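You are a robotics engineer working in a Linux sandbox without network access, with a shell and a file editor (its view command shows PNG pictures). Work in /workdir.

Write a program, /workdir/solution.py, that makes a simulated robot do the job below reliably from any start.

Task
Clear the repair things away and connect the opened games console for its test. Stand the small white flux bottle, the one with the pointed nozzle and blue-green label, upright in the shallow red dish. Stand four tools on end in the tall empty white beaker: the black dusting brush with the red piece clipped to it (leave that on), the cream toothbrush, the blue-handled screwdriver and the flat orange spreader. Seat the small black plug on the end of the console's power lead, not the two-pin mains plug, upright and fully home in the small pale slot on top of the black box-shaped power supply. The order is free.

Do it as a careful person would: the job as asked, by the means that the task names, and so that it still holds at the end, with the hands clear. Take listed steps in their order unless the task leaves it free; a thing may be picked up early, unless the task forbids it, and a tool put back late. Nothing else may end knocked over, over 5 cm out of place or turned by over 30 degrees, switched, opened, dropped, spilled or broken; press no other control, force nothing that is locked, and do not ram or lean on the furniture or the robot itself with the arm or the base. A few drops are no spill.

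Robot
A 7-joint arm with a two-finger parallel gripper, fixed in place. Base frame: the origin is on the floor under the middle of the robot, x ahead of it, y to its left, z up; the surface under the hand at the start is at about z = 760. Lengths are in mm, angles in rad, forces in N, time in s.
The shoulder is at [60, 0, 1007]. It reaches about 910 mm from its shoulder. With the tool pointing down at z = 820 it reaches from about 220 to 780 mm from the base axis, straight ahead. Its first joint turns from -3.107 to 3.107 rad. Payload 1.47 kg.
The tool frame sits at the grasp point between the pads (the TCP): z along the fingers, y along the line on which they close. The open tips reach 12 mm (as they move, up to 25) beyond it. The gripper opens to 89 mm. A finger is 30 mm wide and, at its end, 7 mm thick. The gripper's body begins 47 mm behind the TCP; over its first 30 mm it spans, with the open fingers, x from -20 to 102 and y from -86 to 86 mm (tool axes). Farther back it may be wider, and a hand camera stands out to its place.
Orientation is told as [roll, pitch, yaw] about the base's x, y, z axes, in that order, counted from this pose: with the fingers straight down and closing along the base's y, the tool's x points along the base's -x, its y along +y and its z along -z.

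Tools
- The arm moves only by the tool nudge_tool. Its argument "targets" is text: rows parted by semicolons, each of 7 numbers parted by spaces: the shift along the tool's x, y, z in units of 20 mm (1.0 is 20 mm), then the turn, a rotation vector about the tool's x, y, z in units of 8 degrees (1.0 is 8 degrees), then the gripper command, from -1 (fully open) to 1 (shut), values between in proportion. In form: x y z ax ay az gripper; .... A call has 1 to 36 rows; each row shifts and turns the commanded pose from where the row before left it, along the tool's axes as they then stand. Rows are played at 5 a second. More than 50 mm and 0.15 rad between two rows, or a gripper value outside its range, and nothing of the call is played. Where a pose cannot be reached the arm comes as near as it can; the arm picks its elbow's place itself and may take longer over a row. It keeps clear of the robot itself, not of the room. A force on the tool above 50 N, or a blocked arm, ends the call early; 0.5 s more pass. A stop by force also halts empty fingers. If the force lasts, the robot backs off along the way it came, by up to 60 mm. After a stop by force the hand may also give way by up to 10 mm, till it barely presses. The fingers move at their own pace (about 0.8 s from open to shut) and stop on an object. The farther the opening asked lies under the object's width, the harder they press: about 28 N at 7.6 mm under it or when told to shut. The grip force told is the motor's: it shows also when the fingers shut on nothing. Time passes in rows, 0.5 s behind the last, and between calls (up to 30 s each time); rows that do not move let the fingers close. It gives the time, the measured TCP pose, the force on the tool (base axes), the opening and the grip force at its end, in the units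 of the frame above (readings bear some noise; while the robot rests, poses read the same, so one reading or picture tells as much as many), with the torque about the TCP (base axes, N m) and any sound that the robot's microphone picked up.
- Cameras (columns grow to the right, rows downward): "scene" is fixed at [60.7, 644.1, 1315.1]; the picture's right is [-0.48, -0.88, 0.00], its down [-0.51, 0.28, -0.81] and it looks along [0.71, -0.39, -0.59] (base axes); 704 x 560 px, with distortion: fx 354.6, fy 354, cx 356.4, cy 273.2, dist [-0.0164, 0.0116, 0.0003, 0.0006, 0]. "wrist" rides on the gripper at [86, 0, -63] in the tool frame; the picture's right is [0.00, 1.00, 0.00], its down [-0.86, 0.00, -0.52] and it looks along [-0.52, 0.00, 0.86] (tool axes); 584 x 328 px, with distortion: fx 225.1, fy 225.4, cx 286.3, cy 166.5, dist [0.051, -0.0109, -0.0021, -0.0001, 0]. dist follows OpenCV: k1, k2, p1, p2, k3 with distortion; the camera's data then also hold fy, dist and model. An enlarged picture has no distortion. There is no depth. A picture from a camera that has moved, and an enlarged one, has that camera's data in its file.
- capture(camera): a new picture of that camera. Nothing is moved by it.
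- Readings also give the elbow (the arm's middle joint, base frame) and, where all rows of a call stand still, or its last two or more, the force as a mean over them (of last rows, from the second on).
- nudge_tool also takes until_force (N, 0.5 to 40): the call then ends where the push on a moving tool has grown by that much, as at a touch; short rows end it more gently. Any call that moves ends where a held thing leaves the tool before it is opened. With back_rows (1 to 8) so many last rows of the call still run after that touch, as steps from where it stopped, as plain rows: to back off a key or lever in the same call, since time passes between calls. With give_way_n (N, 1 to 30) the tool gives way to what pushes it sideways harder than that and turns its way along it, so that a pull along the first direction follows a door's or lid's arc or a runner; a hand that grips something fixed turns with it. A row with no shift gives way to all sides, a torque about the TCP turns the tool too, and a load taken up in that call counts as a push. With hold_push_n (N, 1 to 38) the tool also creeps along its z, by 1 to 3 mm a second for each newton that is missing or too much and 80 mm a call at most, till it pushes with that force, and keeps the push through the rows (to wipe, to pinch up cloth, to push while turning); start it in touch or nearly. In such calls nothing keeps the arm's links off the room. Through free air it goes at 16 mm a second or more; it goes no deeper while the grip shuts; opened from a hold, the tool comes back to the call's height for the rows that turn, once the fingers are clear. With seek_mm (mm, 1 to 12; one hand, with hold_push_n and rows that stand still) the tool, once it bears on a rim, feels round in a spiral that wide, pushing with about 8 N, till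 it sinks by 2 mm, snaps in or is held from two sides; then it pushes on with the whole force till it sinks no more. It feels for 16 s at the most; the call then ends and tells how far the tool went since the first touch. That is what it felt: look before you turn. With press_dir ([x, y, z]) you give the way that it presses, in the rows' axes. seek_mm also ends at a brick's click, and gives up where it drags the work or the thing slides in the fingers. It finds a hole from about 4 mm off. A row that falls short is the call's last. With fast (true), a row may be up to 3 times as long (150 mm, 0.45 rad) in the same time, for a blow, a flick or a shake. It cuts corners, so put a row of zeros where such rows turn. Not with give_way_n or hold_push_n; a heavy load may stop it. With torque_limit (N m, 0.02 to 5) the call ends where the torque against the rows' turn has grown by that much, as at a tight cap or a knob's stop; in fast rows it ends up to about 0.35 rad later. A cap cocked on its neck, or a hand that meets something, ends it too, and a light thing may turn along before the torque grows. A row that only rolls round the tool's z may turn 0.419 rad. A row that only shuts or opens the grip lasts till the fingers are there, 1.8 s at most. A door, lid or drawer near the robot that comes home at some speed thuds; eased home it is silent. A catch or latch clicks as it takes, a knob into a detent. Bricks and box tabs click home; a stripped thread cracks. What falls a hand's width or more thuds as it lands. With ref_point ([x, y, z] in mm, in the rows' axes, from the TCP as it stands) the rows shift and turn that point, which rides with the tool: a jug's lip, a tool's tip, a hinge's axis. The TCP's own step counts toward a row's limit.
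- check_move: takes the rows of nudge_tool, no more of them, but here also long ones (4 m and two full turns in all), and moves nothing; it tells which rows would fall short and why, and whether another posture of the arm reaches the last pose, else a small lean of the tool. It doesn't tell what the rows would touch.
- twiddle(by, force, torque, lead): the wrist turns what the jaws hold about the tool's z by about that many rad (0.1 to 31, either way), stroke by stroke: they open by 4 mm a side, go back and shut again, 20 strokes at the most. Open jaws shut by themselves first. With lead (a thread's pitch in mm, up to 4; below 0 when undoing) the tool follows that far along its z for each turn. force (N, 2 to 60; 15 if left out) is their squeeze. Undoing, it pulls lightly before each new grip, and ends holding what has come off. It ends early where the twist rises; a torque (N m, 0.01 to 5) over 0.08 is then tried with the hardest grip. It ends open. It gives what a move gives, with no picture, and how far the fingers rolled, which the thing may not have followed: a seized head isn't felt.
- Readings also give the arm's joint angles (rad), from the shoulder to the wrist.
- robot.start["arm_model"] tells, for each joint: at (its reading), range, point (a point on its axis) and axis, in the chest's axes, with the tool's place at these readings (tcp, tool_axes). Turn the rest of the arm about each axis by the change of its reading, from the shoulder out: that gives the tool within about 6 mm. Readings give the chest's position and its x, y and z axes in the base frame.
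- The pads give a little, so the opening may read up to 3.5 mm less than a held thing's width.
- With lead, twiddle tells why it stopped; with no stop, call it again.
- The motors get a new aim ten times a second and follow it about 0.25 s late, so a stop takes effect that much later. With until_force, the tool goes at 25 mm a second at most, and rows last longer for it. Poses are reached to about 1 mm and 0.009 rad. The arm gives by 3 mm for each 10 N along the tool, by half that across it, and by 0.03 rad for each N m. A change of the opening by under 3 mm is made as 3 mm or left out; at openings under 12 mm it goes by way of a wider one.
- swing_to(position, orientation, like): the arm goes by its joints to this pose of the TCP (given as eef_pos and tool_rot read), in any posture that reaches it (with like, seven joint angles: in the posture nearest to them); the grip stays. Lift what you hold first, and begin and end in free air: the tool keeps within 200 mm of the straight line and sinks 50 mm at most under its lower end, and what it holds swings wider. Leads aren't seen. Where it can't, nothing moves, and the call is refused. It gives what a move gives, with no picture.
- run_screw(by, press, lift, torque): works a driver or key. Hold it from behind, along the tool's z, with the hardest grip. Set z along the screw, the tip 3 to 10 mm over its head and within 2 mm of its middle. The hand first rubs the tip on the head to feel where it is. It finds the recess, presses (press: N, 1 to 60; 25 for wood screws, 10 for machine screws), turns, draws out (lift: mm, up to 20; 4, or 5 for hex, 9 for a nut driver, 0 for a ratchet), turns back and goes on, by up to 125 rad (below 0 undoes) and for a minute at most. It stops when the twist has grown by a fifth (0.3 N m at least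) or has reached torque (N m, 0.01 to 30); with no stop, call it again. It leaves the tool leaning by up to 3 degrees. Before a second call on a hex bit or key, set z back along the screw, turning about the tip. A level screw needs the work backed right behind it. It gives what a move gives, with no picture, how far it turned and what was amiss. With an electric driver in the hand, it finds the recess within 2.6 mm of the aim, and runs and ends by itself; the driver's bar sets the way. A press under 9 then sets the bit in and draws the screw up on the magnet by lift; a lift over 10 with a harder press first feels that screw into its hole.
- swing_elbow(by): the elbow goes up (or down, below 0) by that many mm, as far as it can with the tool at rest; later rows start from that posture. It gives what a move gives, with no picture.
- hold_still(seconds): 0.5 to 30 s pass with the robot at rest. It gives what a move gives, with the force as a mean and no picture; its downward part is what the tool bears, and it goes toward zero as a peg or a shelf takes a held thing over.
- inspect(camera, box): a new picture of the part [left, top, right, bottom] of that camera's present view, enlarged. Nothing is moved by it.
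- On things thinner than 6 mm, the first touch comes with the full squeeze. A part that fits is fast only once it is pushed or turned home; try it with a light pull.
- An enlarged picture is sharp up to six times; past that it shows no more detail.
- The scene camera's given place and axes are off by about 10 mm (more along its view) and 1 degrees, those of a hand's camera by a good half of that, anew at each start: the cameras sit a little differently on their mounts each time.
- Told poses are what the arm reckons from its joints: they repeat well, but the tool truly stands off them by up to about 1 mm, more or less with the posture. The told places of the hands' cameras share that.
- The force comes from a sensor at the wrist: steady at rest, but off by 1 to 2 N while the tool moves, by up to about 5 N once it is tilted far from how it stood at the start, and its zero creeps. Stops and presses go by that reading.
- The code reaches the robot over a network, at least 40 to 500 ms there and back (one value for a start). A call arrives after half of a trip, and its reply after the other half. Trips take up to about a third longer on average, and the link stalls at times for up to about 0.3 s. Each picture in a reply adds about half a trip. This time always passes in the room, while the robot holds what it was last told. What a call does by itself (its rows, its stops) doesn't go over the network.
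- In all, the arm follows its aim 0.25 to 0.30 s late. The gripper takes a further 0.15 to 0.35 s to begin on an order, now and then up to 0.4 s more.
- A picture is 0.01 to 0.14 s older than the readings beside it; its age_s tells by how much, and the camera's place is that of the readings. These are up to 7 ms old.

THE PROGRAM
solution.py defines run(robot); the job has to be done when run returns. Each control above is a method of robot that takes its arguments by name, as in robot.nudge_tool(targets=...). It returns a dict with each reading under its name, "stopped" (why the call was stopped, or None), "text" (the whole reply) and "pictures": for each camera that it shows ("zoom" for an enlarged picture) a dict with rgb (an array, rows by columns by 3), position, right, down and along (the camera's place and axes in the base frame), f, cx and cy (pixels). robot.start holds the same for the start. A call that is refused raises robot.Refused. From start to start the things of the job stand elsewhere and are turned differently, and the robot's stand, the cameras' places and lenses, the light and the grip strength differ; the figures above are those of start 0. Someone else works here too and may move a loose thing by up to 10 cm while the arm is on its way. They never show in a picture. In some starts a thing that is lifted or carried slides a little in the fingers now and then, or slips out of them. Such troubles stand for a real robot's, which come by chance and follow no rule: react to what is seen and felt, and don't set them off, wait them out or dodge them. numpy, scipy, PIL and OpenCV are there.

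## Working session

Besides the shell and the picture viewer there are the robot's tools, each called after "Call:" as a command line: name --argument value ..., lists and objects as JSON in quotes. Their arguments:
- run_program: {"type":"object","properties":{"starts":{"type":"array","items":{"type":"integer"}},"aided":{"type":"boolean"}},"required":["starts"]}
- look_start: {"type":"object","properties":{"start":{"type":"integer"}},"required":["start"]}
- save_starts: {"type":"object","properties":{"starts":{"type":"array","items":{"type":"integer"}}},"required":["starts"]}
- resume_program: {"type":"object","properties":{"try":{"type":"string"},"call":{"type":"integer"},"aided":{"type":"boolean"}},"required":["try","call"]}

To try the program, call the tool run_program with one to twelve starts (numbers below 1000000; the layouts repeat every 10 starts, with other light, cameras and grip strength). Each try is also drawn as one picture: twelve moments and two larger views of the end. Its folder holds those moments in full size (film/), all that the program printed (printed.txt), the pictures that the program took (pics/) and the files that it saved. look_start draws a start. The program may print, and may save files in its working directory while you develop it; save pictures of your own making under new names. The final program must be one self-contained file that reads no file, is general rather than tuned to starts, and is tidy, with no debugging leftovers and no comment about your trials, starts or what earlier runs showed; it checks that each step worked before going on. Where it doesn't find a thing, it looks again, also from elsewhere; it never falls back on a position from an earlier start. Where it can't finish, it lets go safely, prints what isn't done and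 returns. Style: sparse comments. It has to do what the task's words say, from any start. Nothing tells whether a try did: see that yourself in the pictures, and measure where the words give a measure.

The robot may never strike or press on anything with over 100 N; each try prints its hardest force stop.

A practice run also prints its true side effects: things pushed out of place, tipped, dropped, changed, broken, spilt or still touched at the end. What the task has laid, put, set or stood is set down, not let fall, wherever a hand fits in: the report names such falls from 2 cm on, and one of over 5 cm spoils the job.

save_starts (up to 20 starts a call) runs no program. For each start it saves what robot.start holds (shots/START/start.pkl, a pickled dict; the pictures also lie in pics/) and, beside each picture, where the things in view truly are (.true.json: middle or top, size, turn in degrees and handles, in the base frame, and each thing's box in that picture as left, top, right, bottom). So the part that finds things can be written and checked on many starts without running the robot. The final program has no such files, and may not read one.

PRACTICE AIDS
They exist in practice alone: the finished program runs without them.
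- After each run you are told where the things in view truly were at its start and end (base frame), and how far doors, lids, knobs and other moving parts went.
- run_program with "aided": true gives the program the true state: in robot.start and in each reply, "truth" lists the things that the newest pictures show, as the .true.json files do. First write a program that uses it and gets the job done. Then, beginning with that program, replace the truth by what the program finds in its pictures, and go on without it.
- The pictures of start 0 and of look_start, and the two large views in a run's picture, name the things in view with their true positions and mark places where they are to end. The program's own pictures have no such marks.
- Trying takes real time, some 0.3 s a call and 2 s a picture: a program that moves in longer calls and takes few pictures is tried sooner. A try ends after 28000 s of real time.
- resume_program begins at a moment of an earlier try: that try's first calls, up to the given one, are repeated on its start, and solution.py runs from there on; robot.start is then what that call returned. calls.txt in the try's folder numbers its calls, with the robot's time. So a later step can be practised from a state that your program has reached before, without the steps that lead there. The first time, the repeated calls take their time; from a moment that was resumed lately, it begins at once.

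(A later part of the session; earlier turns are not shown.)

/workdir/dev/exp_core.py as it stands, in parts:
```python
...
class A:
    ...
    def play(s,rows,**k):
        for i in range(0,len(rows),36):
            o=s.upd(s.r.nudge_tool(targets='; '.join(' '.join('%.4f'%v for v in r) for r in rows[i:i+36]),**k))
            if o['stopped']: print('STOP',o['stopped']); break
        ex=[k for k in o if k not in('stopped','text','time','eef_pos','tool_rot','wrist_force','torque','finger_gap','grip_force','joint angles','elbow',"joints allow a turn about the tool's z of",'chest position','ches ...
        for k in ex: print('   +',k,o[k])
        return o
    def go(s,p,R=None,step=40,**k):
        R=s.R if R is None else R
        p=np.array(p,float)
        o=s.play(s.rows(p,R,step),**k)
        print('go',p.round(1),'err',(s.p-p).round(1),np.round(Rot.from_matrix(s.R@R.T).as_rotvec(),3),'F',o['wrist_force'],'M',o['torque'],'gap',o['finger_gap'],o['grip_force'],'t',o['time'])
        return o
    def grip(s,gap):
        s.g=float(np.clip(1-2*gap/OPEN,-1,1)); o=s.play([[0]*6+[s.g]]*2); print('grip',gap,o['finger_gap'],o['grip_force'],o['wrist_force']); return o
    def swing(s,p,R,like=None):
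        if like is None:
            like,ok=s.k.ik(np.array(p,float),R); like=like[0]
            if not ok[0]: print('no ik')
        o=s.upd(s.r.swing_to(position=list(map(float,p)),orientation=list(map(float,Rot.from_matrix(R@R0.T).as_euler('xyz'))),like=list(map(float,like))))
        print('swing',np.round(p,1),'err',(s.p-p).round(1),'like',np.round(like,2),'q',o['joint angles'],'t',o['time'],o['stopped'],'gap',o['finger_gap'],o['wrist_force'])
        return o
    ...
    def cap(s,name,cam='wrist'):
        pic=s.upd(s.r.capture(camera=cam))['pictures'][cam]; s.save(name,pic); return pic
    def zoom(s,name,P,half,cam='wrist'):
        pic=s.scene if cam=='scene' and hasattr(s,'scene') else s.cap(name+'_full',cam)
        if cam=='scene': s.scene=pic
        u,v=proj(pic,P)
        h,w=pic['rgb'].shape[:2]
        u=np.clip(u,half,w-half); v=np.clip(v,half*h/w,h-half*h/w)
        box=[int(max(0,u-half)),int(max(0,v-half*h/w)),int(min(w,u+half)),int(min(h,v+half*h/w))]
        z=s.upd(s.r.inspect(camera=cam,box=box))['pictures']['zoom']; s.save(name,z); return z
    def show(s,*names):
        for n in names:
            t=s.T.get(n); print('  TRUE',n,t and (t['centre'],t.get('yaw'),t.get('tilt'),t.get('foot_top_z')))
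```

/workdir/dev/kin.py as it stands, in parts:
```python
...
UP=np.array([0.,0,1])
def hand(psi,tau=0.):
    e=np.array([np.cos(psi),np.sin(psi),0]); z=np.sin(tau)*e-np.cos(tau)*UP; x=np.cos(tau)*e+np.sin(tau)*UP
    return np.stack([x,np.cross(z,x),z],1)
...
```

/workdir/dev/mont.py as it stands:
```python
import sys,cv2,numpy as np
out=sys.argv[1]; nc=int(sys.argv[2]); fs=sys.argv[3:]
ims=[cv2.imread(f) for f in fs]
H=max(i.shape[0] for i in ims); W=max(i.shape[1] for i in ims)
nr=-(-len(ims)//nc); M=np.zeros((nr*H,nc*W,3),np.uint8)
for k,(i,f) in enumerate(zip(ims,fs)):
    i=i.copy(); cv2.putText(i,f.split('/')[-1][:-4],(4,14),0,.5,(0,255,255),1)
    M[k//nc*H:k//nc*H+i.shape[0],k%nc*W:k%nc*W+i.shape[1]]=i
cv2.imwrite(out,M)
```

```bash
cd /workdir; grep -v "stops so far" runs/005_start9/printed.txt | cut -c1-250 | head -60
cd runs/005_start9; python3 ../../dev/mont.py ../../v/m.png 3 beaker.png tor_pre.png pas_pre.png pas_lift.png pas_hang.png pas_hover.png pas_done.png too_lift.png too_hang.png too_hover.png too_done.png too_pre.png;  python3 ../../dev/mont.py ../../v/m2.png 2 tor_sc.png pas_sc.png pas_in.png too_in.png
```

```text
swing [ 354.  -165.8  981.7] err [-0.1  0.2 -0. ] like [-0.78 -0.17  0.    2.19  0.38  1.52 -2.45] q [-0.747, -0.166, -0.031, 2.192, 0.374, 1.517, -2.45] t 3.5 None gap 88.7 [-0.1, 0.0, -0.1]
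swing [ 456.9  454.  1020. ] err [-0.6  0.7  0. ] like [ 0.57  0.49  0.    1.39  0.78  1.46 -1.9 ] q [0.545, 0.489, 0.04, 1.388, 0.759, 1.459, -1.885] t 6.6 None gap 88.7 [0.7, 0.1, -0.1]
   + mean force [0.49, 0.68, -0.63]
grip 40 40.3 0.1 [0.4, 0.7, -0.6]
STOP stopped in row 6: the force on the tool passed its limit at 59 N (the readings are from after the stop); the commanded pose is now the measured one
   + stopped in row 6 the force on the tool passed its limit at 59 N (the readings are from after the stop); the commanded pose is now the measured one
go [456.9 454.  814.8] err [ 7.6 10.  86.9] [ 0.023 -0.101 -0.002] F [0.4, 0.5, -0.1] M [-0.03, 0.06, 0.06] gap 40.3 0.1 t 10.2
STOP stopped in row 2: the force on the tool changed by as much as was asked; the commanded pose now lies on the row's line, as far along as the tool got
   + stopped in row 2 the force on the tool changed by as much as was asked; the commanded pose now lies on the row's line, as far along as the tool got
go [456.9 454.  783.8] err [  7.3  10.3 118.1] [ 0.032 -0.088 -0.001] F [0.8, 0.2, -0.4] M [0.01, 0.09, 0.07] gap 40.3 0.0 t 12.8
go [464.2 464.3 903.4] err [-0.8 -0.2  1.5] [-0.009  0.005  0.002] F [0.2, 1.1, 2.1] M [-0.11, -0.05, 0.11] gap 40.3 0.0 t 13.7
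   + mean force [-0.32, 0.83, 2.82]
grip 0 0.0 20.2 [-0.5, 0.5, 3.2]
go [464.  464.2 944.9] err [ 0.2 -0.2 -2. ] [-0.002  0.007  0.001] F [1.1, 0.5, -0.9] M [0.03, 0.11, 0.07] gap 0.0 20.8 t 17.0
  TRUE torx screwdriver ([419.0, 496.0, 767.0], 132.0, 0, [760.0, 775.0])
go [ 456.9  454.  1080. ] err [-0.5  0.2  0.5] [-0.    -0.    -0.001] F [0.4, 0.8, -0.6] M [-0.04, 0.04, 0.06] gap 0.0 20.9 t 18.9
swing [ 471.8 -136.3 1110.6] err [-0.  -0.5 -0.3] like [-0.23  0.4  -0.    1.11 -0.16  2.2  -0.29] q [-0.22, 0.405, -0.019, 1.096, -0.15, 2.203, -0.291] t 21.7 None gap 0.0 [1.1, 0.5, -0.1]
  TRUE torx screwdriver ([419.0, 496.0, 767.0], 132.0, 0, [760.0, 775.0])
go [ 471.8 -136.3 1060.6] err [-0.4  0.6  0.7] [-0.004  0.    -0.001] F [0.8, 0.4, 0.1] M [-0.03, 0.05, 0.01] gap 0.0 20.2 t 23.2
go [ 471.8 -136.3  930.6] err [1.  0.4 0. ] [ 0.003 -0.002  0.007] F [0.8, 0.1, -0.4] M [0.0, 0.08, -0.03] gap 0.0 20.6 t 25.7
go [ 471.8 -136.3  902.6] err [ 0.3 -0.5 -0.1] [ 0.003 -0.004 -0.001] F [0.7, 0.3, 0.1] M [-0.03, 0.04, 0.0] gap 0.0 20.6 t 27.7
  TRUE torx screwdriver ([419.0, 496.0, 767.0], 132.0, 0, [760.0, 775.0])
  TRUE water beaker ([354.0, -125.0, 825.0], -86.0, 0, [760.0, 890.0])
   + mean force [0.48, 0.31, -0.2]
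grip 10.0 9.9 0.1 [0.5, 0.3, -0.3]
go [ 488.4 -136.7  958. ] err [-0.  -0.2 -0.4] [-0.004  0.    -0.001] F [0.8, 0.0, -0.4] M [0.01, 0.1, -0.03] gap 9.9 0.0 t 31.5
go [ 488.4 -136.9 1087.6] err [0.1 0.  0.2] [ 0.002  0.    -0.   ] F [0.7, 0.1, -0.1] M [0.01, 0.06, -0.01] gap 9.9 0.1 t 33.1
swing [ 354.  -165.6 1021.7] err [ 0.  -0.4 -0. ] like [-0.79 -0.19  0.    2.1   0.37  1.63 -2.41] q [-0.73, -0.187, -0.056, 2.101, 0.367, 1.625, -2.405] t 36.4 None gap 9.9 [0.3, 0.2, -0.3]
  TRUE torx screwdriver ([419.0, 496.0, 767.0], 132.0, 0, [760.0, 775.0])
  TRUE water beaker ([354.0, -125.0, 825.0], -86.0, 0, [760.0, 890.0])
swing [ 297.8  319.4 1020. ] err [ 0.1 -0.  -0.4] like [ 0.84 -0.69 -0.02  2.75  0.82  0.52 -1.16] q [0.843, -0.689, -0.019, 2.752, 0.808, 0.52, -1.157] t 39.8 None gap 9.9 [-0.2, 0.9, -0.6]
   + mean force [-0.06, 0.59, -0.51]
grip 40 40.0 0.0 [0.1, 0.3, -0.6]
go [297.8 319.4 814.8] err [-0.4  0.8  0. ] [ 0.004 -0.001 -0.007] F [-0.5, 0.8, -0.6] M [-0.02, -0.07, -0.07] gap 40.0 0.1 t 43.5
STOP stopped in row 7: the force on the tool changed by as much as was asked; the commanded pose now lies on the row's line, as far along as the tool got
   + stopped in row 7 the force on the tool changed by as much as was asked; the commanded pose now lies on the row's line, as far along as the tool got
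go [297.8 319.4 783.8] err [ 0.6 -0.1  3.3] [0.002 0.001 0.003] F [-0.2, 0.3, 0.1] M [0.0, -0.05, -0.04] gap 40.0 0.1 t 47.0
go [298.4 319.3 788.6] err [-0.3  0.5 -0.4] [0.002 0.001 0.003] F [0.2, 0.7, -0.6] M [-0.01, 0.0, -0.01] gap 40.0 0.1 t 48.0
   + mean force [0.07, 0.62, -0.42]
grip 0 10.8 28.3 [0.1, 0.5, -0.5]
go [298.2 319.6 828.2] err [-0.1 -0.4 -0.4] [-0.     0.001 -0.005] F [0.4, 0.8, -0.3] M [-0.06, 0.04, 0.02] gap 10.8 28.1 t 51.3
  TRUE paste spreader ([309.0, 372.0, 804.0], 79.0, 0, [800.0, 809.0])
go [ 297.8  319.4 1080. ] err [-0.8  0.9  0.6] [-0.003  0.002  0.005] F [0.0, 0.2, -0.6] M [0.02, -0.03, -0.01] gap 10.8 28.0 t 53.8
swing [ 359.  -130.9 1083.3] err [-0.  -0.6  0.4] like [-0.56 -0.06  0.    1.77  0.18  1.97  0.34] q [-0.342, -0.059, -0.209, 1.773, 0.178, 1.97, 0.351] t 56.7 None gap 10.8 [0.5, -0.1, -0.9]
  TRUE paste spreader ([351.0, -122.0, 1027.0], -49.0, 78, [965.0, 1089.0])
go [ 359.  -130.9 1033.3] err [-0.   0.9 -0.6] [-0.    -0.003 -0.001] F [0.5, 0.3, -0.7] M [0.0, 0.05, 0.04] gap 10.8 27.5 t 58.1
go [ 359.  -130.9  973.3] err [-0.  -0.6  0.4] [-0.    -0.003 -0.001] F [0.2, 0.4, -0.5] M [-0.01, 0.01, 0.02] gap 10.8 27.6 t 59.9
  TRUE paste spreader ([351.0, -122.0, 917.0], -49.0, 78, [855.0, 979.0])
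  TRUE water beaker ([354.0, -125.0, 825.0], -86.0, 0, [760.0, 890.0])
   + mean force [0.41, 0.32, -0.58]
grip 20.8 20.8 0.1 [0.3, 0.3, -0.6]
go [ 369.5 -144.  1028.7] err [ 0.3 -0.1  0. ] [-0.    -0.003 -0.003] F [0.6, 0.3, -0.7] M [0.02, 0.08, 0.03] gap 20.8 0.0 t 63.7
go [ 369.8 -144.1 1158.7] err [0.  0.2 0.6] [0.    0.    0.007] F [0.4, 0.2, 0.6] M [-0.04, -0.01, 0.03] gap 20.8 0.0 t 65.4
swing [ 354.  -165.6 1021.7] err [ 0.  -0.3  0.1] like [-0.79 -0.19  0.    2.1   0.37  1.63 -2.41] q [-0.698, -0.188, -0.082, 2.103, 0.361, 1.623, -2.402] t 69.4 None gap 20.8 [0.4, 0.6, -0.7]
  TRUE paste spreader ([343.0, -110.0, 825.0], -54.0, 72, [764.0, 886.0])
  TRUE water beaker ([354.0, -125.0, 825.0], -86.0, 0, [760.0, 890.0])
no ik
swing [ 295.3  254.7 1020. ] err [-0.  -0.1 -0.4] like [ 0.92  0.22 -0.02  1.67 -0.09  2.03  2.99] q [0.887, 0.223, 0.007, 1.665, -0.094, 2.035, 3.016] t 77.1 None gap 20.8 [0.9, 0.2, 0.4]
   + mean force [0.94, 0.38, 0.46]
grip 40 40.0 0.0 [0.9, 0.5, 0.5]
```

View /workdir/v/m.png

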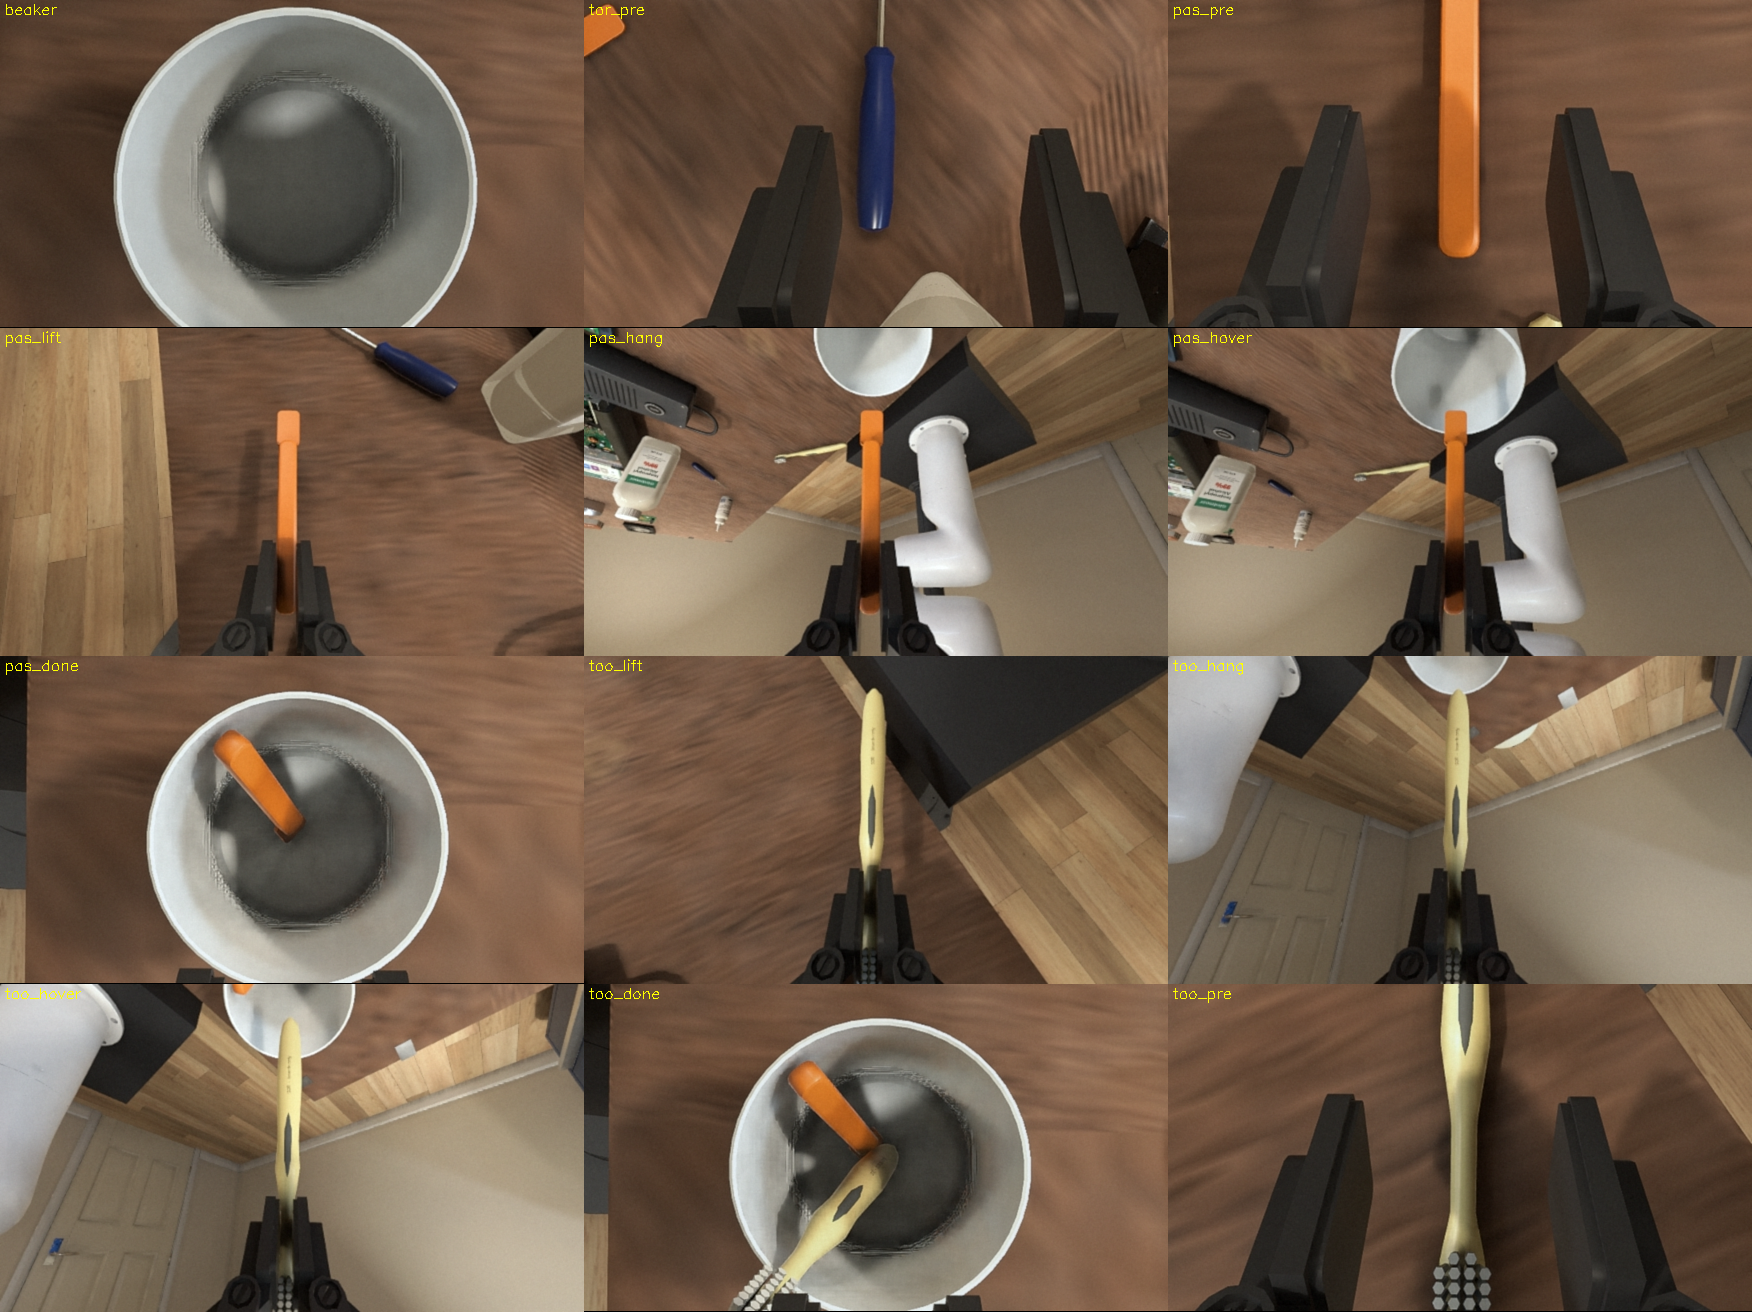

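View /workdir/v/m2.png

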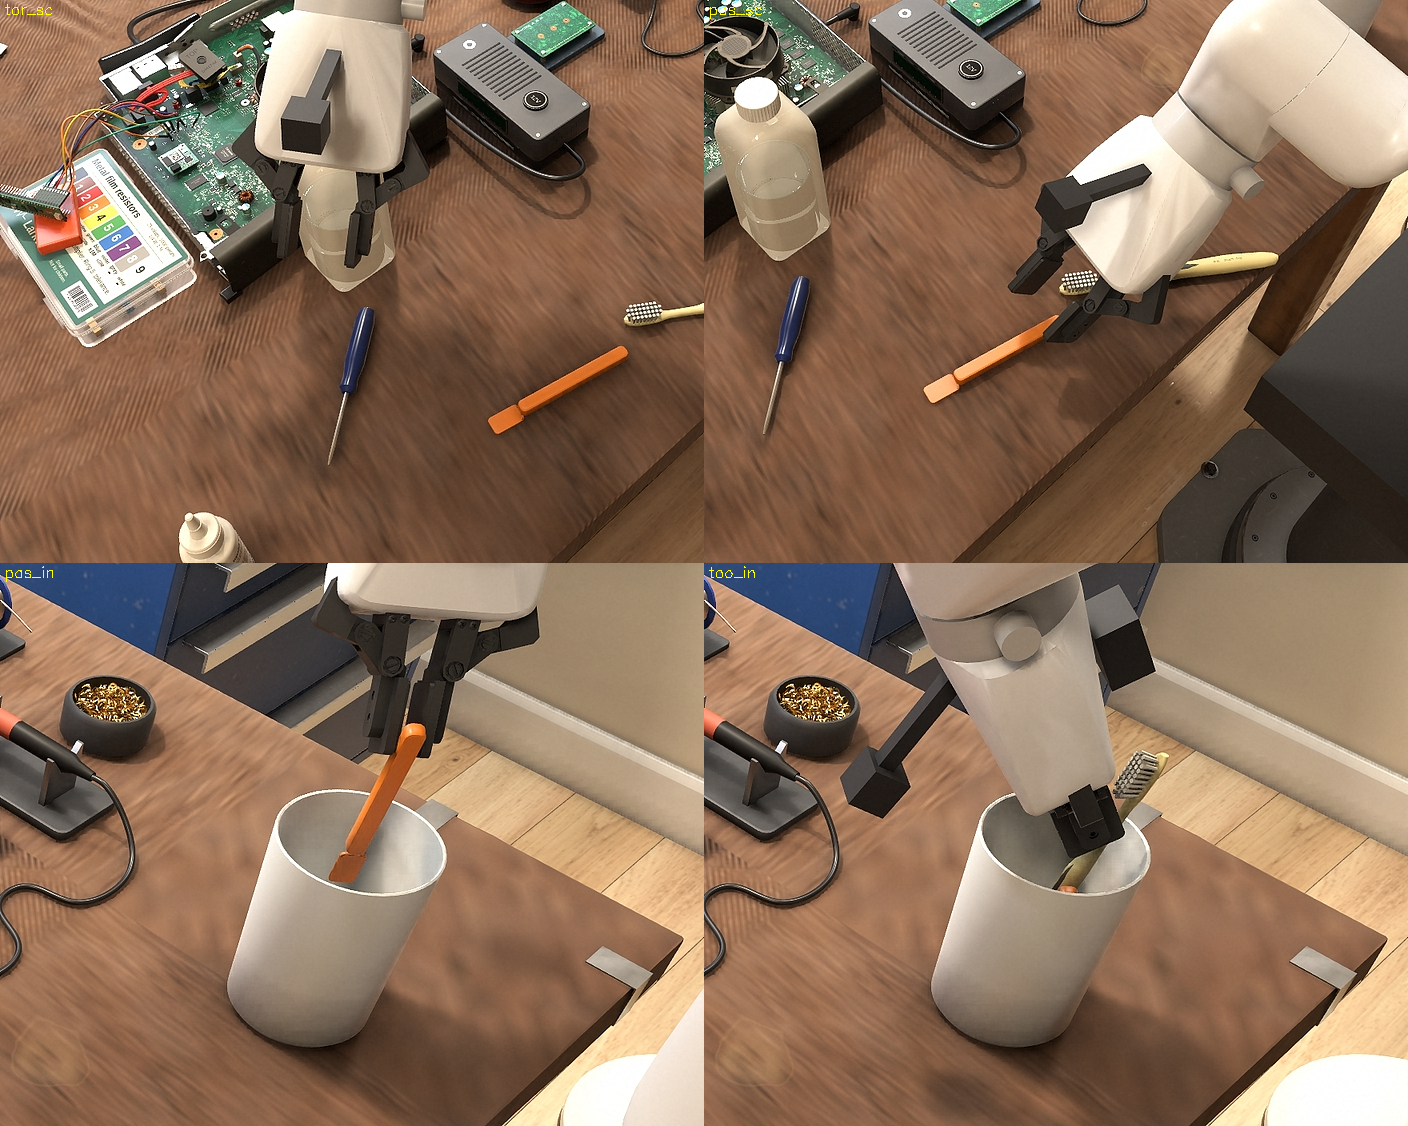

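```bash
cd /workdir; sed -i "s/'chest position','chest axes','truth','pictures')\]/'chest position','chest axes','truth','pictures','stops so far','mean force') and not k.startswith('stopped in')]/" dev/exp_core.py
cat dev/kin.py dev/exp_core.py > solution.py; cat >> solution.py <<'E'
def run(robot):
    a=A(robot); sc=a.cap('s0','scene')
    C=lambda n:np.array(a.T[n]['centre'])
    P=C('console lead plug'); S=C('console power supply')
    def side(p,axis):
        v=p-sc['position']; v/=np.linalg.norm(v)
        z=-UP+v*v[2]; z/=np.linalg.norm(z); w=np.cross(v,z)
        return np.stack([w,v,z],1) if axis=='y' else np.stack([-v,w,z],1)
    p=np.array([480,330,1080.])
    for ax in'yx':
        R=side(p,ax); R=R if np.linalg.det(R)>0 else R*[-1,1,1] if ax=='y' else R*[1,-1,1]
        a.swing(p,R); a.grip(15); a.zoom('hand_'+ax,p-R[:,2]*130,190,'scene')
    R=hand(-90*D,0); g=P+[0,-3,0]
    a.swing([g[0],g[1],950],R); a.grip(32)
    a.go([g[0],g[1],830],R); a.zoom('pre',P,60)
    a.go([g[0],g[1],760+25+6],R,step=8,until_force=3); a.zoom('pre2',P,80)
    a.grip(0); a.zoom('held',P,80); a.show('console lead plug')
    a.go(a.p+[0,0,30],R,step=8); a.zoom('lift',P+[0,0,30],80); a.show('console lead plug')
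    a.go(a.p+[0,0,45],R,step=8); a.show('console lead plug')
    a.go(a.p+[-30,-10,0],R,step=8);a.zoom('lift2',P+[-30,-10,75],80); a.show('console lead plug','console power lead','power brick cord')
    a.zoom('lift_sc',P+[-30,-10,75],58,'scene')
    a.go([S[0]+60,S[1]+3,808+25+6+15],R,step=8);a.zoom('over',a.p+[0,0,-28],80); a.show('console lead plug','console power lead','power brick cord')
    a.zoom('over_sc',a.p+[0,0,-25],58,'scene')
E
```

```text
(no output)
```

Call:
run_program --starts '[4]' --aided true

```text
start 4: the program ran to its end; ended at 38 s after 31 calls; force stops 0; side effects: power brick/cap is still touched; power lead is still touched; picture: runs/006_start4/film.png
truly, at the start (base frame, mm): flux bottle middle [505.0, 557.0, 803.0], turned 111.0 degrees; screw dish top [690.0, 110.0, 764.0], turned -90.0 degrees; dusting brush middle [818.0, 241.0, 769.0], turned -81.0 degrees; water beaker middle [371.0, 43.0, 825.0], turned 10.0 degrees; toothbrush middle [309.0, 340.0, 767.0], turned 162.0 degrees; torx screwdriver middle [420.0, 539.0, 767.0], turned -53.0 degrees; paste spreader middle [257.0, 131.0, 764.0], turned 79.0 degrees; console lead plug middle [688.0, 277.0, 771.0], turned -89.0 degrees; console power supply middle [560.0, 255.0, 784.0], turned 180.0 degrees; soldering station power key middle [640.0, 28.0, 846.0], slid to -0.0 (shut 0.0, open 2.0); soldering iron lead middle [530.0, -6.0, 769.0]; temperature dial middle [682.0, -24.0, 853.0], turned to -120.0 degrees (shut -120.0, open 120.0)
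truly, at the end (base frame, mm): flux bottle middle [505.0, 557.0, 803.0], turned 111.0 degrees; screw dish top [690.0, 110.0, 764.0], turned -90.0 degrees; dusting brush middle [818.0, 241.0, 769.0], turned -81.0 degrees; water beaker middle [371.0, 43.0, 825.0], turned 10.0 degrees; toothbrush middle [309.0, 340.0, 767.0], turned 162.0 degrees; torx screwdriver middle [420.0, 539.0, 767.0], turned -53.0 degrees; paste spreader middle [257.0, 131.0, 764.0], turned 79.0 degrees; console lead plug middle [623.0, 259.0, 834.0], turned -93.0 degrees; console power supply middle [560.0, 255.0, 784.0], turned 180.0 degrees; power brick cord middle [690.0, 314.0, 797.0]; 12 V key middle [520.0, 258.0, 810.0], slid to -0.0 (shut 0.0, open 2.0); practice board middle [605.0, 155.0, 770.0], turned -90.0 degrees; cooling fan rotor middle [671.0, 412.0, 813.0], turned to 0.1 degrees (shut 0.0, open 360.0); screw dish middle [690.0, 110.0, 770.0], turned -90.0 degrees; keycap puller middle [791.0, 257.0, 780.0], turned -81.0 degrees; console power lead middle [788.0, 347.0, 805.0]
truly, parts that move: soldering station power key slides from 0 (shut) to 2 (open) mm: -0 at the start, -0 to -0 on the way, -0 at the end; temperature dial turns from -120 (shut) to 120 (open) degrees: -120 at the start, -120 to -120 on the way, -120 at the end; 12 V key slides from 0 (shut) to 2 (open) mm: -0 at the start, -0 to -0 on the way, -0 at the end; cooling fan rotor turns from 0 (shut) to 360 (open) degrees: -0 at the start, -0 to 0.1 on the way, 0.1 at the end
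swing [ 480.  330. 1080.] err [ 0.   0.7 -0.8] like [ 0.49  0.34  0.    1.31  0.38  1.68 -0.43] q [0.483, 0.34, 0.005, 1.306, 0.382, 1.679, -0.433] t 3.9 None gap 88.8 [0.3, -0.2, 0.1]
grip 15 15.2 0.1 [0.1, -0.3, 0.1]
swing [ 480.  330. 1080.] err [ 0.   0.  -0.4] like [ 0.49  0.34  0.    1.31  0.38  1.68 -2.  ] q [0.471, 0.342, 0.023, 1.302, 0.375, 1.681, -1.998] t 9.6 None gap 15.2 [-0.2, -0.2, 0.2]
grip 15 15.2 0.0 [-0.3, -0.4, 0.1]
swing [688. 274. 950.] err [ 0.  -0.2  0.3] like [0.41 0.89 0.   0.77 0.   1.48 1.98] q [0.422, 0.89, -0.026, 0.771, 0.021, 1.48, 1.976] t 16.8 None gap 15.2 [0.0, 0.3, 0.1]
grip 32 32.0 0.1 [-0.2, 0.2, 0.0]
go [688. 274. 830.] err [-0.1 -0.4 -0.1] [ 0.     0.    -0.002] F [-0.3, -0.3, -0.3] M [0.03, -0.04, 0.0] gap 32.0 0.0 t 20.4
go [688. 274. 791.] err [ 0.1  0.6 -0.4] [ 0.     0.    -0.002] F [-0.2, 0.1, 0.0] M [-0.02, -0.01, 0.01] gap 32.0 0.0 t 23.6
grip 0 11.2 27.3 [-0.2, -0.2, 0.3]
  TRUE console lead plug ([689.0, 277.0, 771.0], -89.0, 7, [760.0, 782.0])
go [688.3 274.4 821.2] err [-0.3  0.3  0. ] [-0.007  0.002 -0.002] F [-0.2, -0.5, -0.6] M [0.08, -0.05, 0.0] gap 11.2 27.8 t 28.9
  TRUE console lead plug ([689.0, 277.0, 801.0], -90.0, 7, [790.0, 812.0])
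go [688.  274.7 866.2] err [-0.2 -0.5 -0.4] [ 0.     0.    -0.002] F [0.0, 0.0, -0.4] M [-0.03, 0.01, 0.0] gap 11.2 27.9 t 31.8
  TRUE console lead plug ([688.0, 276.0, 845.0], -90.0, 7, [834.0, 857.0])
go [657.8 264.2 865.8] err [0.2 0.2 0.6] [-0.    -0.004 -0.004] F [1.0, 0.3, -0.5] M [-0.02, -0.02, -0.04] gap 11.2 27.9 t 33.5
  TRUE console lead plug ([658.0, 267.0, 845.0], -90.0, 7, [834.0, 857.0])
  TRUE console power lead ([811.0, 358.0, 801.0], None, None, None)
  TRUE power brick cord ([687.0, 313.0, 807.0], None, None, None)
go [620. 258. 854.] err [ 2.6 -1.2  0.4] [ 0.005 -0.004 -0.004] F [5.9, 1.3, -1.4] M [0.01, -0.15, -0.16] gap 10.9 28.2 t 36.8
  TRUE console lead plug ([623.0, 259.0, 834.0], -93.0, 6, [823.0, 845.0])
  TRUE console power lead ([788.0, 347.0, 805.0], None, None, None)
  TRUE power brick cord ([690.0, 314.0, 797.0], None, None, None)
```

```bash
cd /workdir/runs/006_start4; cat calls.txt | tail -12; python3 ../../dev/mont.py ../../v/m.png 3 pre.png pre2.png held.png lift.png lift2.png over.png lift_full.png lift2_full.png over_full.png;  python3 ../../dev/mont.py ../../v/m2.png 2 hand_y.png hand_x.png lift_sc.png over_sc.png
```

```text
20 28.9 s nudge_tool
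21 29.2 s capture
22 29.6 s inspect
23 31.8 s nudge_tool
24 33.5 s nudge_tool
25 33.7 s capture
26 34.2 s inspect
27 34.6 s inspect
28 36.8 s nudge_tool
29 37.1 s capture
30 37.5 s inspect
31 38.0 s inspect
```

View /workdir/v/m.png

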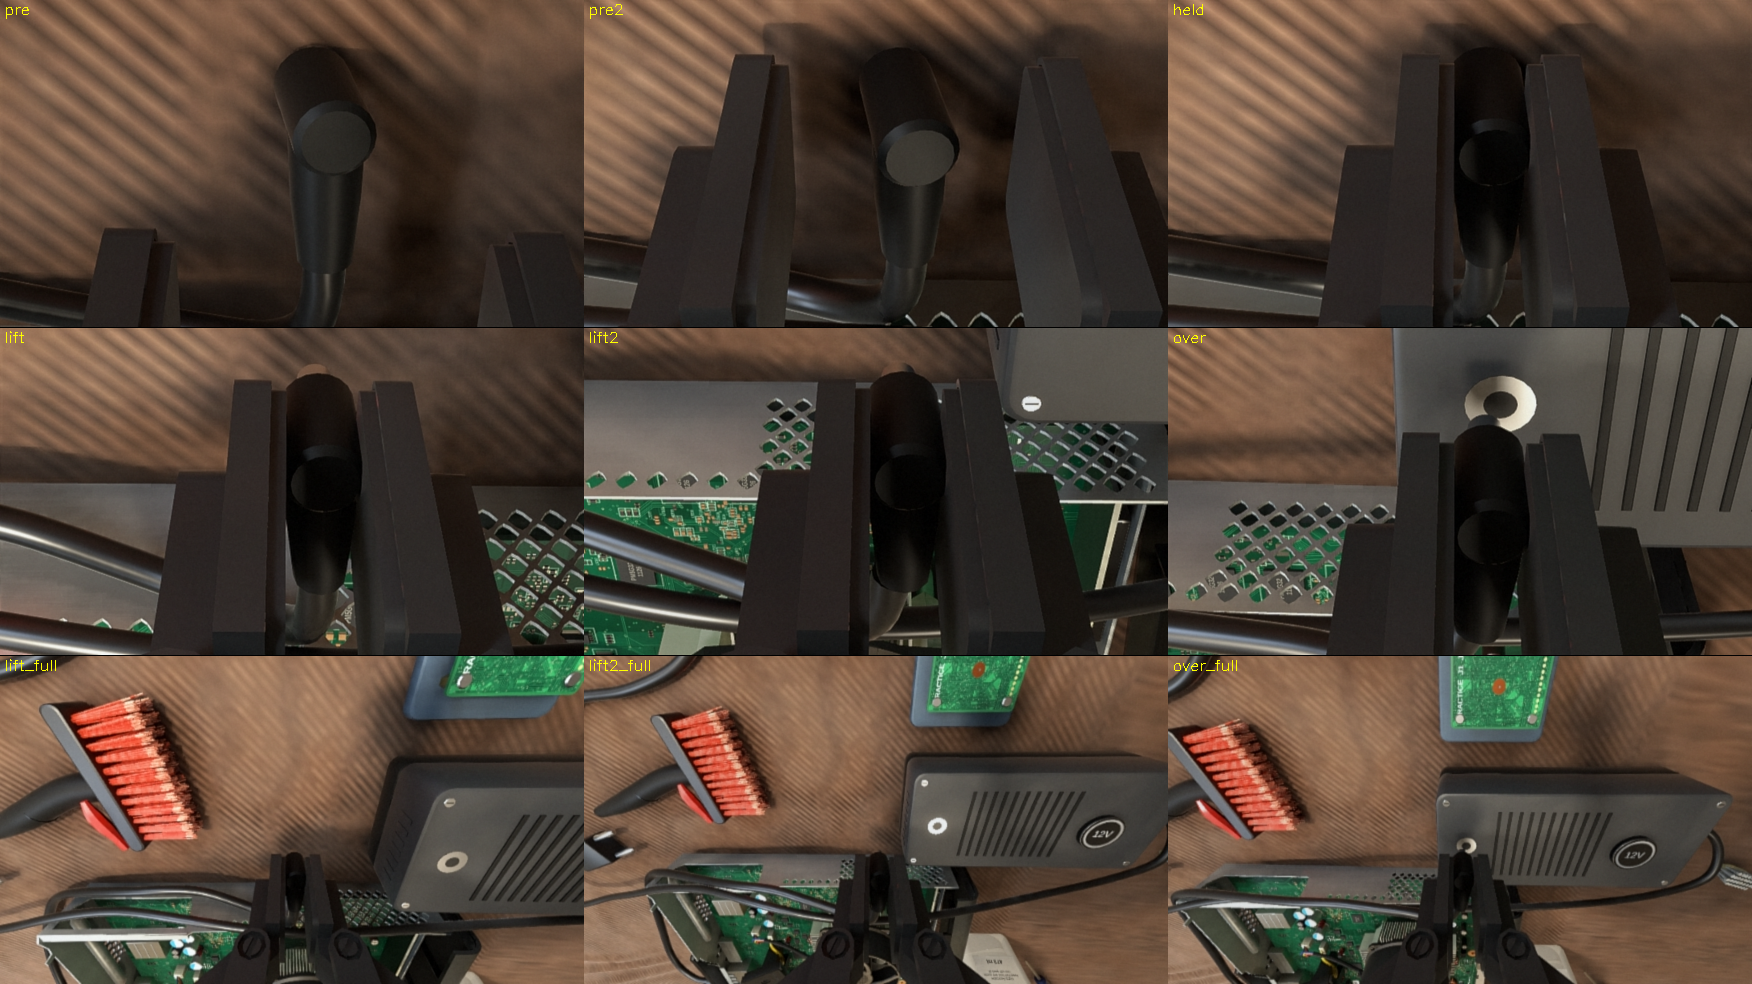

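View /workdir/v/m2.png

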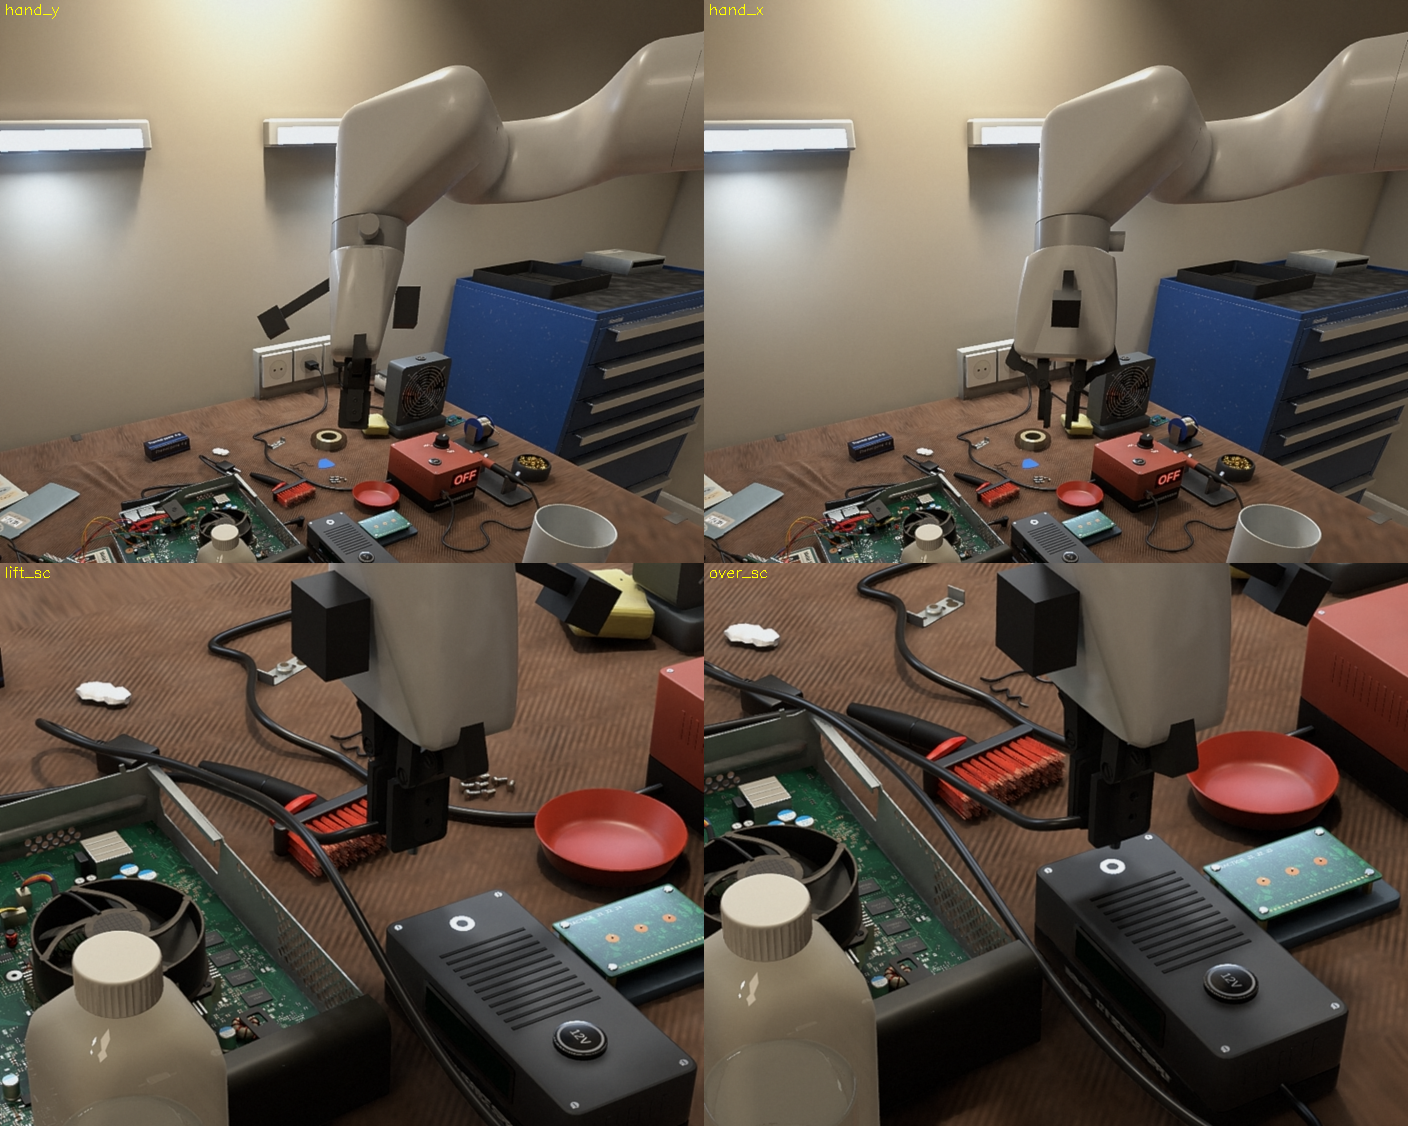

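```bash
cd /workdir; cat dev/kin.py dev/exp_core.py > solution.py; cat >> solution.py <<'E'
def run(robot):
    a=A(robot); a.g=1
    S=np.array([620,255,808.]); R=hand(-90*D,0)
    a.go([688,274.6,791+48+12],R,step=8)
    for x,y in((670,270),(650,266),(635,262),(627,261),(620,260.7)):
        a.go([x,y,791+48+12],R,step=5)
    a.zoom('over',a.p+[0,0,-28],60); a.show('console lead plug','console power lead','power brick cord')
    a.zoom('over_sc',a.p+[40,30,-25],80,'scene')
    o=a.go(a.p-[0,0,25],R,step=2,until_force=3); a.zoom('touch',a.p+[0,0,-28],60); a.show('console lead plug')
    o=a.play([[0]*6+[1]]*5,hold_push_n=20,seek_mm=5); print(o['text']); a.zoom('seek',a.p+[0,0,-28],60); a.show('console lead plug')
    a.grip(30); a.zoom('open',a.p+[0,0,-28],60); a.show('console lead plug')
    a.go(a.p+[0,0,60],R,step=10); a.zoom('up',S,60); a.show('console lead plug','console power supply')
    a.zoom('up_sc',S,58,'scene')
E
```

```text
(no output)
```

Call:
resume_program --try "006_start4" --call 20 --aided true

```text
start 4: the program ran to its end; ended at 68 s after 23 calls; force stops 0; side effects: none; picture: runs/007_start4/film.png
truly, at the start (base frame, mm): flux bottle middle [505.0, 557.0, 803.0], turned 111.0 degrees; screw dish top [690.0, 110.0, 764.0], turned -90.0 degrees; dusting brush middle [818.0, 241.0, 769.0], turned -81.0 degrees; water beaker middle [371.0, 43.0, 825.0], turned 10.0 degrees; toothbrush middle [309.0, 340.0, 767.0], turned 162.0 degrees; torx screwdriver middle [420.0, 539.0, 767.0], turned -53.0 degrees; paste spreader middle [257.0, 131.0, 764.0], turned 79.0 degrees; console lead plug middle [688.0, 277.0, 771.0], turned -89.0 degrees; console power supply middle [560.0, 255.0, 784.0], turned 180.0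 degrees; soldering station power key middle [640.0, 28.0, 846.0], slid to -0.0 (shut 0.0, open 2.0); soldering iron lead middle [530.0, -6.0, 769.0]; temperature dial middle [682.0, -24.0, 853.0], turned to -120.0 degrees (shut -120.0, open 120.0)
truly, at the end (base frame, mm): flux bottle middle [505.0, 557.0, 803.0], turned 111.0 degrees; screw dish top [690.0, 110.0, 764.0], turned -90.0 degrees; dusting brush middle [818.0, 241.0, 769.0], turned -81.0 degrees; water beaker middle [371.0, 43.0, 825.0], turned 10.0 degrees; toothbrush middle [309.0, 340.0, 767.0], turned 162.0 degrees; torx screwdriver middle [420.0, 539.0, 767.0], turned -53.0 degrees; paste spreader middle [257.0, 131.0, 764.0], turned 79.0 degrees; console lead plug middle [640.0, 272.0, 816.0], turned -97.0 degrees; console power supply middle [563.0, 256.0, 784.0], turned -180.0 degrees; 12 V key middle [523.0, 259.0, 810.0], slid to -0.0 (shut 0.0, open 2.0); power brick cord middle [697.0, 314.0, 790.0]; practice board middle [605.0, 155.0, 770.0], turned -90.0 degrees; cooling fan rotor middle [671.0, 412.0, 813.0], turned to -0.0 degrees (shut 0.0, open 360.0); keycap puller middle [791.0, 257.0, 780.0], turned -81.0 degrees; screw dish middle [690.0, 110.0, 770.0], turned -90.0 degrees; console power lead middle [792.0, 348.0, 778.0]
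truly, parts that move: soldering station power key slides from 0 (shut) to 2 (open) mm: -0 at the start, -0 to -0 on the way, -0 at the end; temperature dial turns from -120 (shut) to 120 (open) degrees: -120 at the start, -120 to -120 on the way, -120 at the end; 12 V key slides from 0 (shut) to 2 (open) mm: -0 at the start, -0 to -0 on the way, -0 at the end; cooling fan rotor turns from 0 (shut) to 360 (open) degrees: -0 at the start, -0 to -0 on the way, -0 at the end
go [688.  274.6 851. ] err [-0.1 -0.5  0.2] [ 0.002 -0.004 -0.002] F [-0.2, -0.1, -0.5] M [-0.01, -0.01, 0.0] gap 11.2 28.3 t 30.5
go [670. 270. 851.] err [-0.1  0.6  0.6] [ 0.     0.004 -0.002] F [0.5, 0.1, -0.1] M [-0.03, 0.0, -0.01] gap 11.2 28.3 t 32.2
go [650. 266. 851.] err [ 0.  -0.2 -1. ] [0.    0.    0.003] F [1.3, 0.4, -0.1] M [0.0, -0.01, -0.05] gap 11.2 27.4 t 34.1
go [635. 262. 851.] err [1.4 0.2 0.9] [-0.    -0.009 -0.005] F [4.7, 1.2, -1.0] M [0.03, -0.12, -0.13] gap 11.2 27.7 t 35.7
go [627. 261. 851.] err [ 0.8 -1.   0. ] [-0.002 -0.002 -0.002] F [6.5, 1.7, -1.4] M [-0.02, -0.1, -0.16] gap 10.9 27.8 t 37.0
go [620.  260.7 851. ] err [ 0.4 -0.2 -0.2] [ 0.003 -0.    -0.004] F [6.1, 0.8, -1.3] M [-0.04, -0.12, -0.18] gap 10.9 27.8 t 38.3
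  TRUE console lead plug ([621.0, 263.0, 830.0], -94.0, 7, [819.0, 841.0])
  TRUE console power lead ([786.0, 348.0, 802.0], None, None, None)
  TRUE power brick cord ([694.0, 315.0, 797.0], None, None, None)
STOP stopped in row 8: the force on the tool changed by as much as was asked; the commanded pose now lies on the row's line, as far along as the tool got
go [620.4 260.5 825.8] err [-0.3  0.1 15. ] [0.004 0.005 0.   ] F [3.6, 0.6, -0.6] M [-0.05, -0.09, -0.15] gap 10.9 28.1 t 42.5
  TRUE console lead plug ([621.0, 263.0, 820.0], -94.0, 6, [809.0, 832.0])
   + the tool went since the first touch [3.1, 0.9, -0.2]
time: 60.9
eef_pos: [623.4, 261.6, 840.1]
tool_rot: [0.002, -0.004, 1.628]
wrist_force: [-3.3, -2.6, 10.8]
mean force: [0.56, 0.59, 7.94]
torque: [-0.17, 0.08, -0.15]
finger_gap: 10.9
grip_force: 27.8
joint angles: [0.438, 0.641, -0.007, 1.513, 0.009, 0.99, 1.941]
elbow: [257.0, 92.1, 1211.2]
joints allow a turn about the tool's z of: [1.571, -5.411]
the tool went since the first touch: [3.1, 0.9, -0.2]
chest position: [-0.4, -0.0, 1006.9]
chest axes: [[1.0, 0.0, 0.0003], [0.0, 1.0, 0.0002], [-0.0003, -0.0002, 1.0]]
  TRUE console lead plug ([624.0, 264.0, 820.0], -91.0, 6, [809.0, 831.0])
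grip 30 29.7 0.2 [0.2, 0.0, 0.2]
  TRUE console lead plug ([633.0, 267.0, 816.0], -98.0, 19, [802.0, 829.0])
go [623.3 261.4 899.6] err [-0.9  0.5 -7.2] [0.    0.    0.009] F [-0.4, -0.1, 0.2] M [0.01, -0.05, -0.01] gap 29.7 0.0 t 66.9
  TRUE console lead plug ([640.0, 272.0, 816.0], -97.0, 17, [803.0, 830.0])
  TRUE console power supply ([563.0, 256.0, 784.0], -180.0, 0, [760.0, 808.0])
```

```bash
cd /workdir/runs/007_start4; cat calls.txt | tail -32 | head -18; python3 ../../dev/mont.py ../../v/m.png 3 over.png touch.png seek.png open.png up.png up_full.png over_sc.png up_sc.png
```

```text
12 20.7 s capture
13 21.1 s inspect
14 23.6 s nudge_tool
15 23.9 s capture
16 24.4 s inspect
17 26.4 s nudge_tool
18 26.7 s capture
19 27.1 s inspect
20 28.9 s nudge_tool
21 30.5 s nudge_tool
22 32.2 s nudge_tool
23 34.1 s nudge_tool
24 35.7 s nudge_tool
25 37.0 s nudge_tool
26 38.3 s nudge_tool
27 38.6 s capture
28 39.1 s inspect
29 39.6 s capture
```

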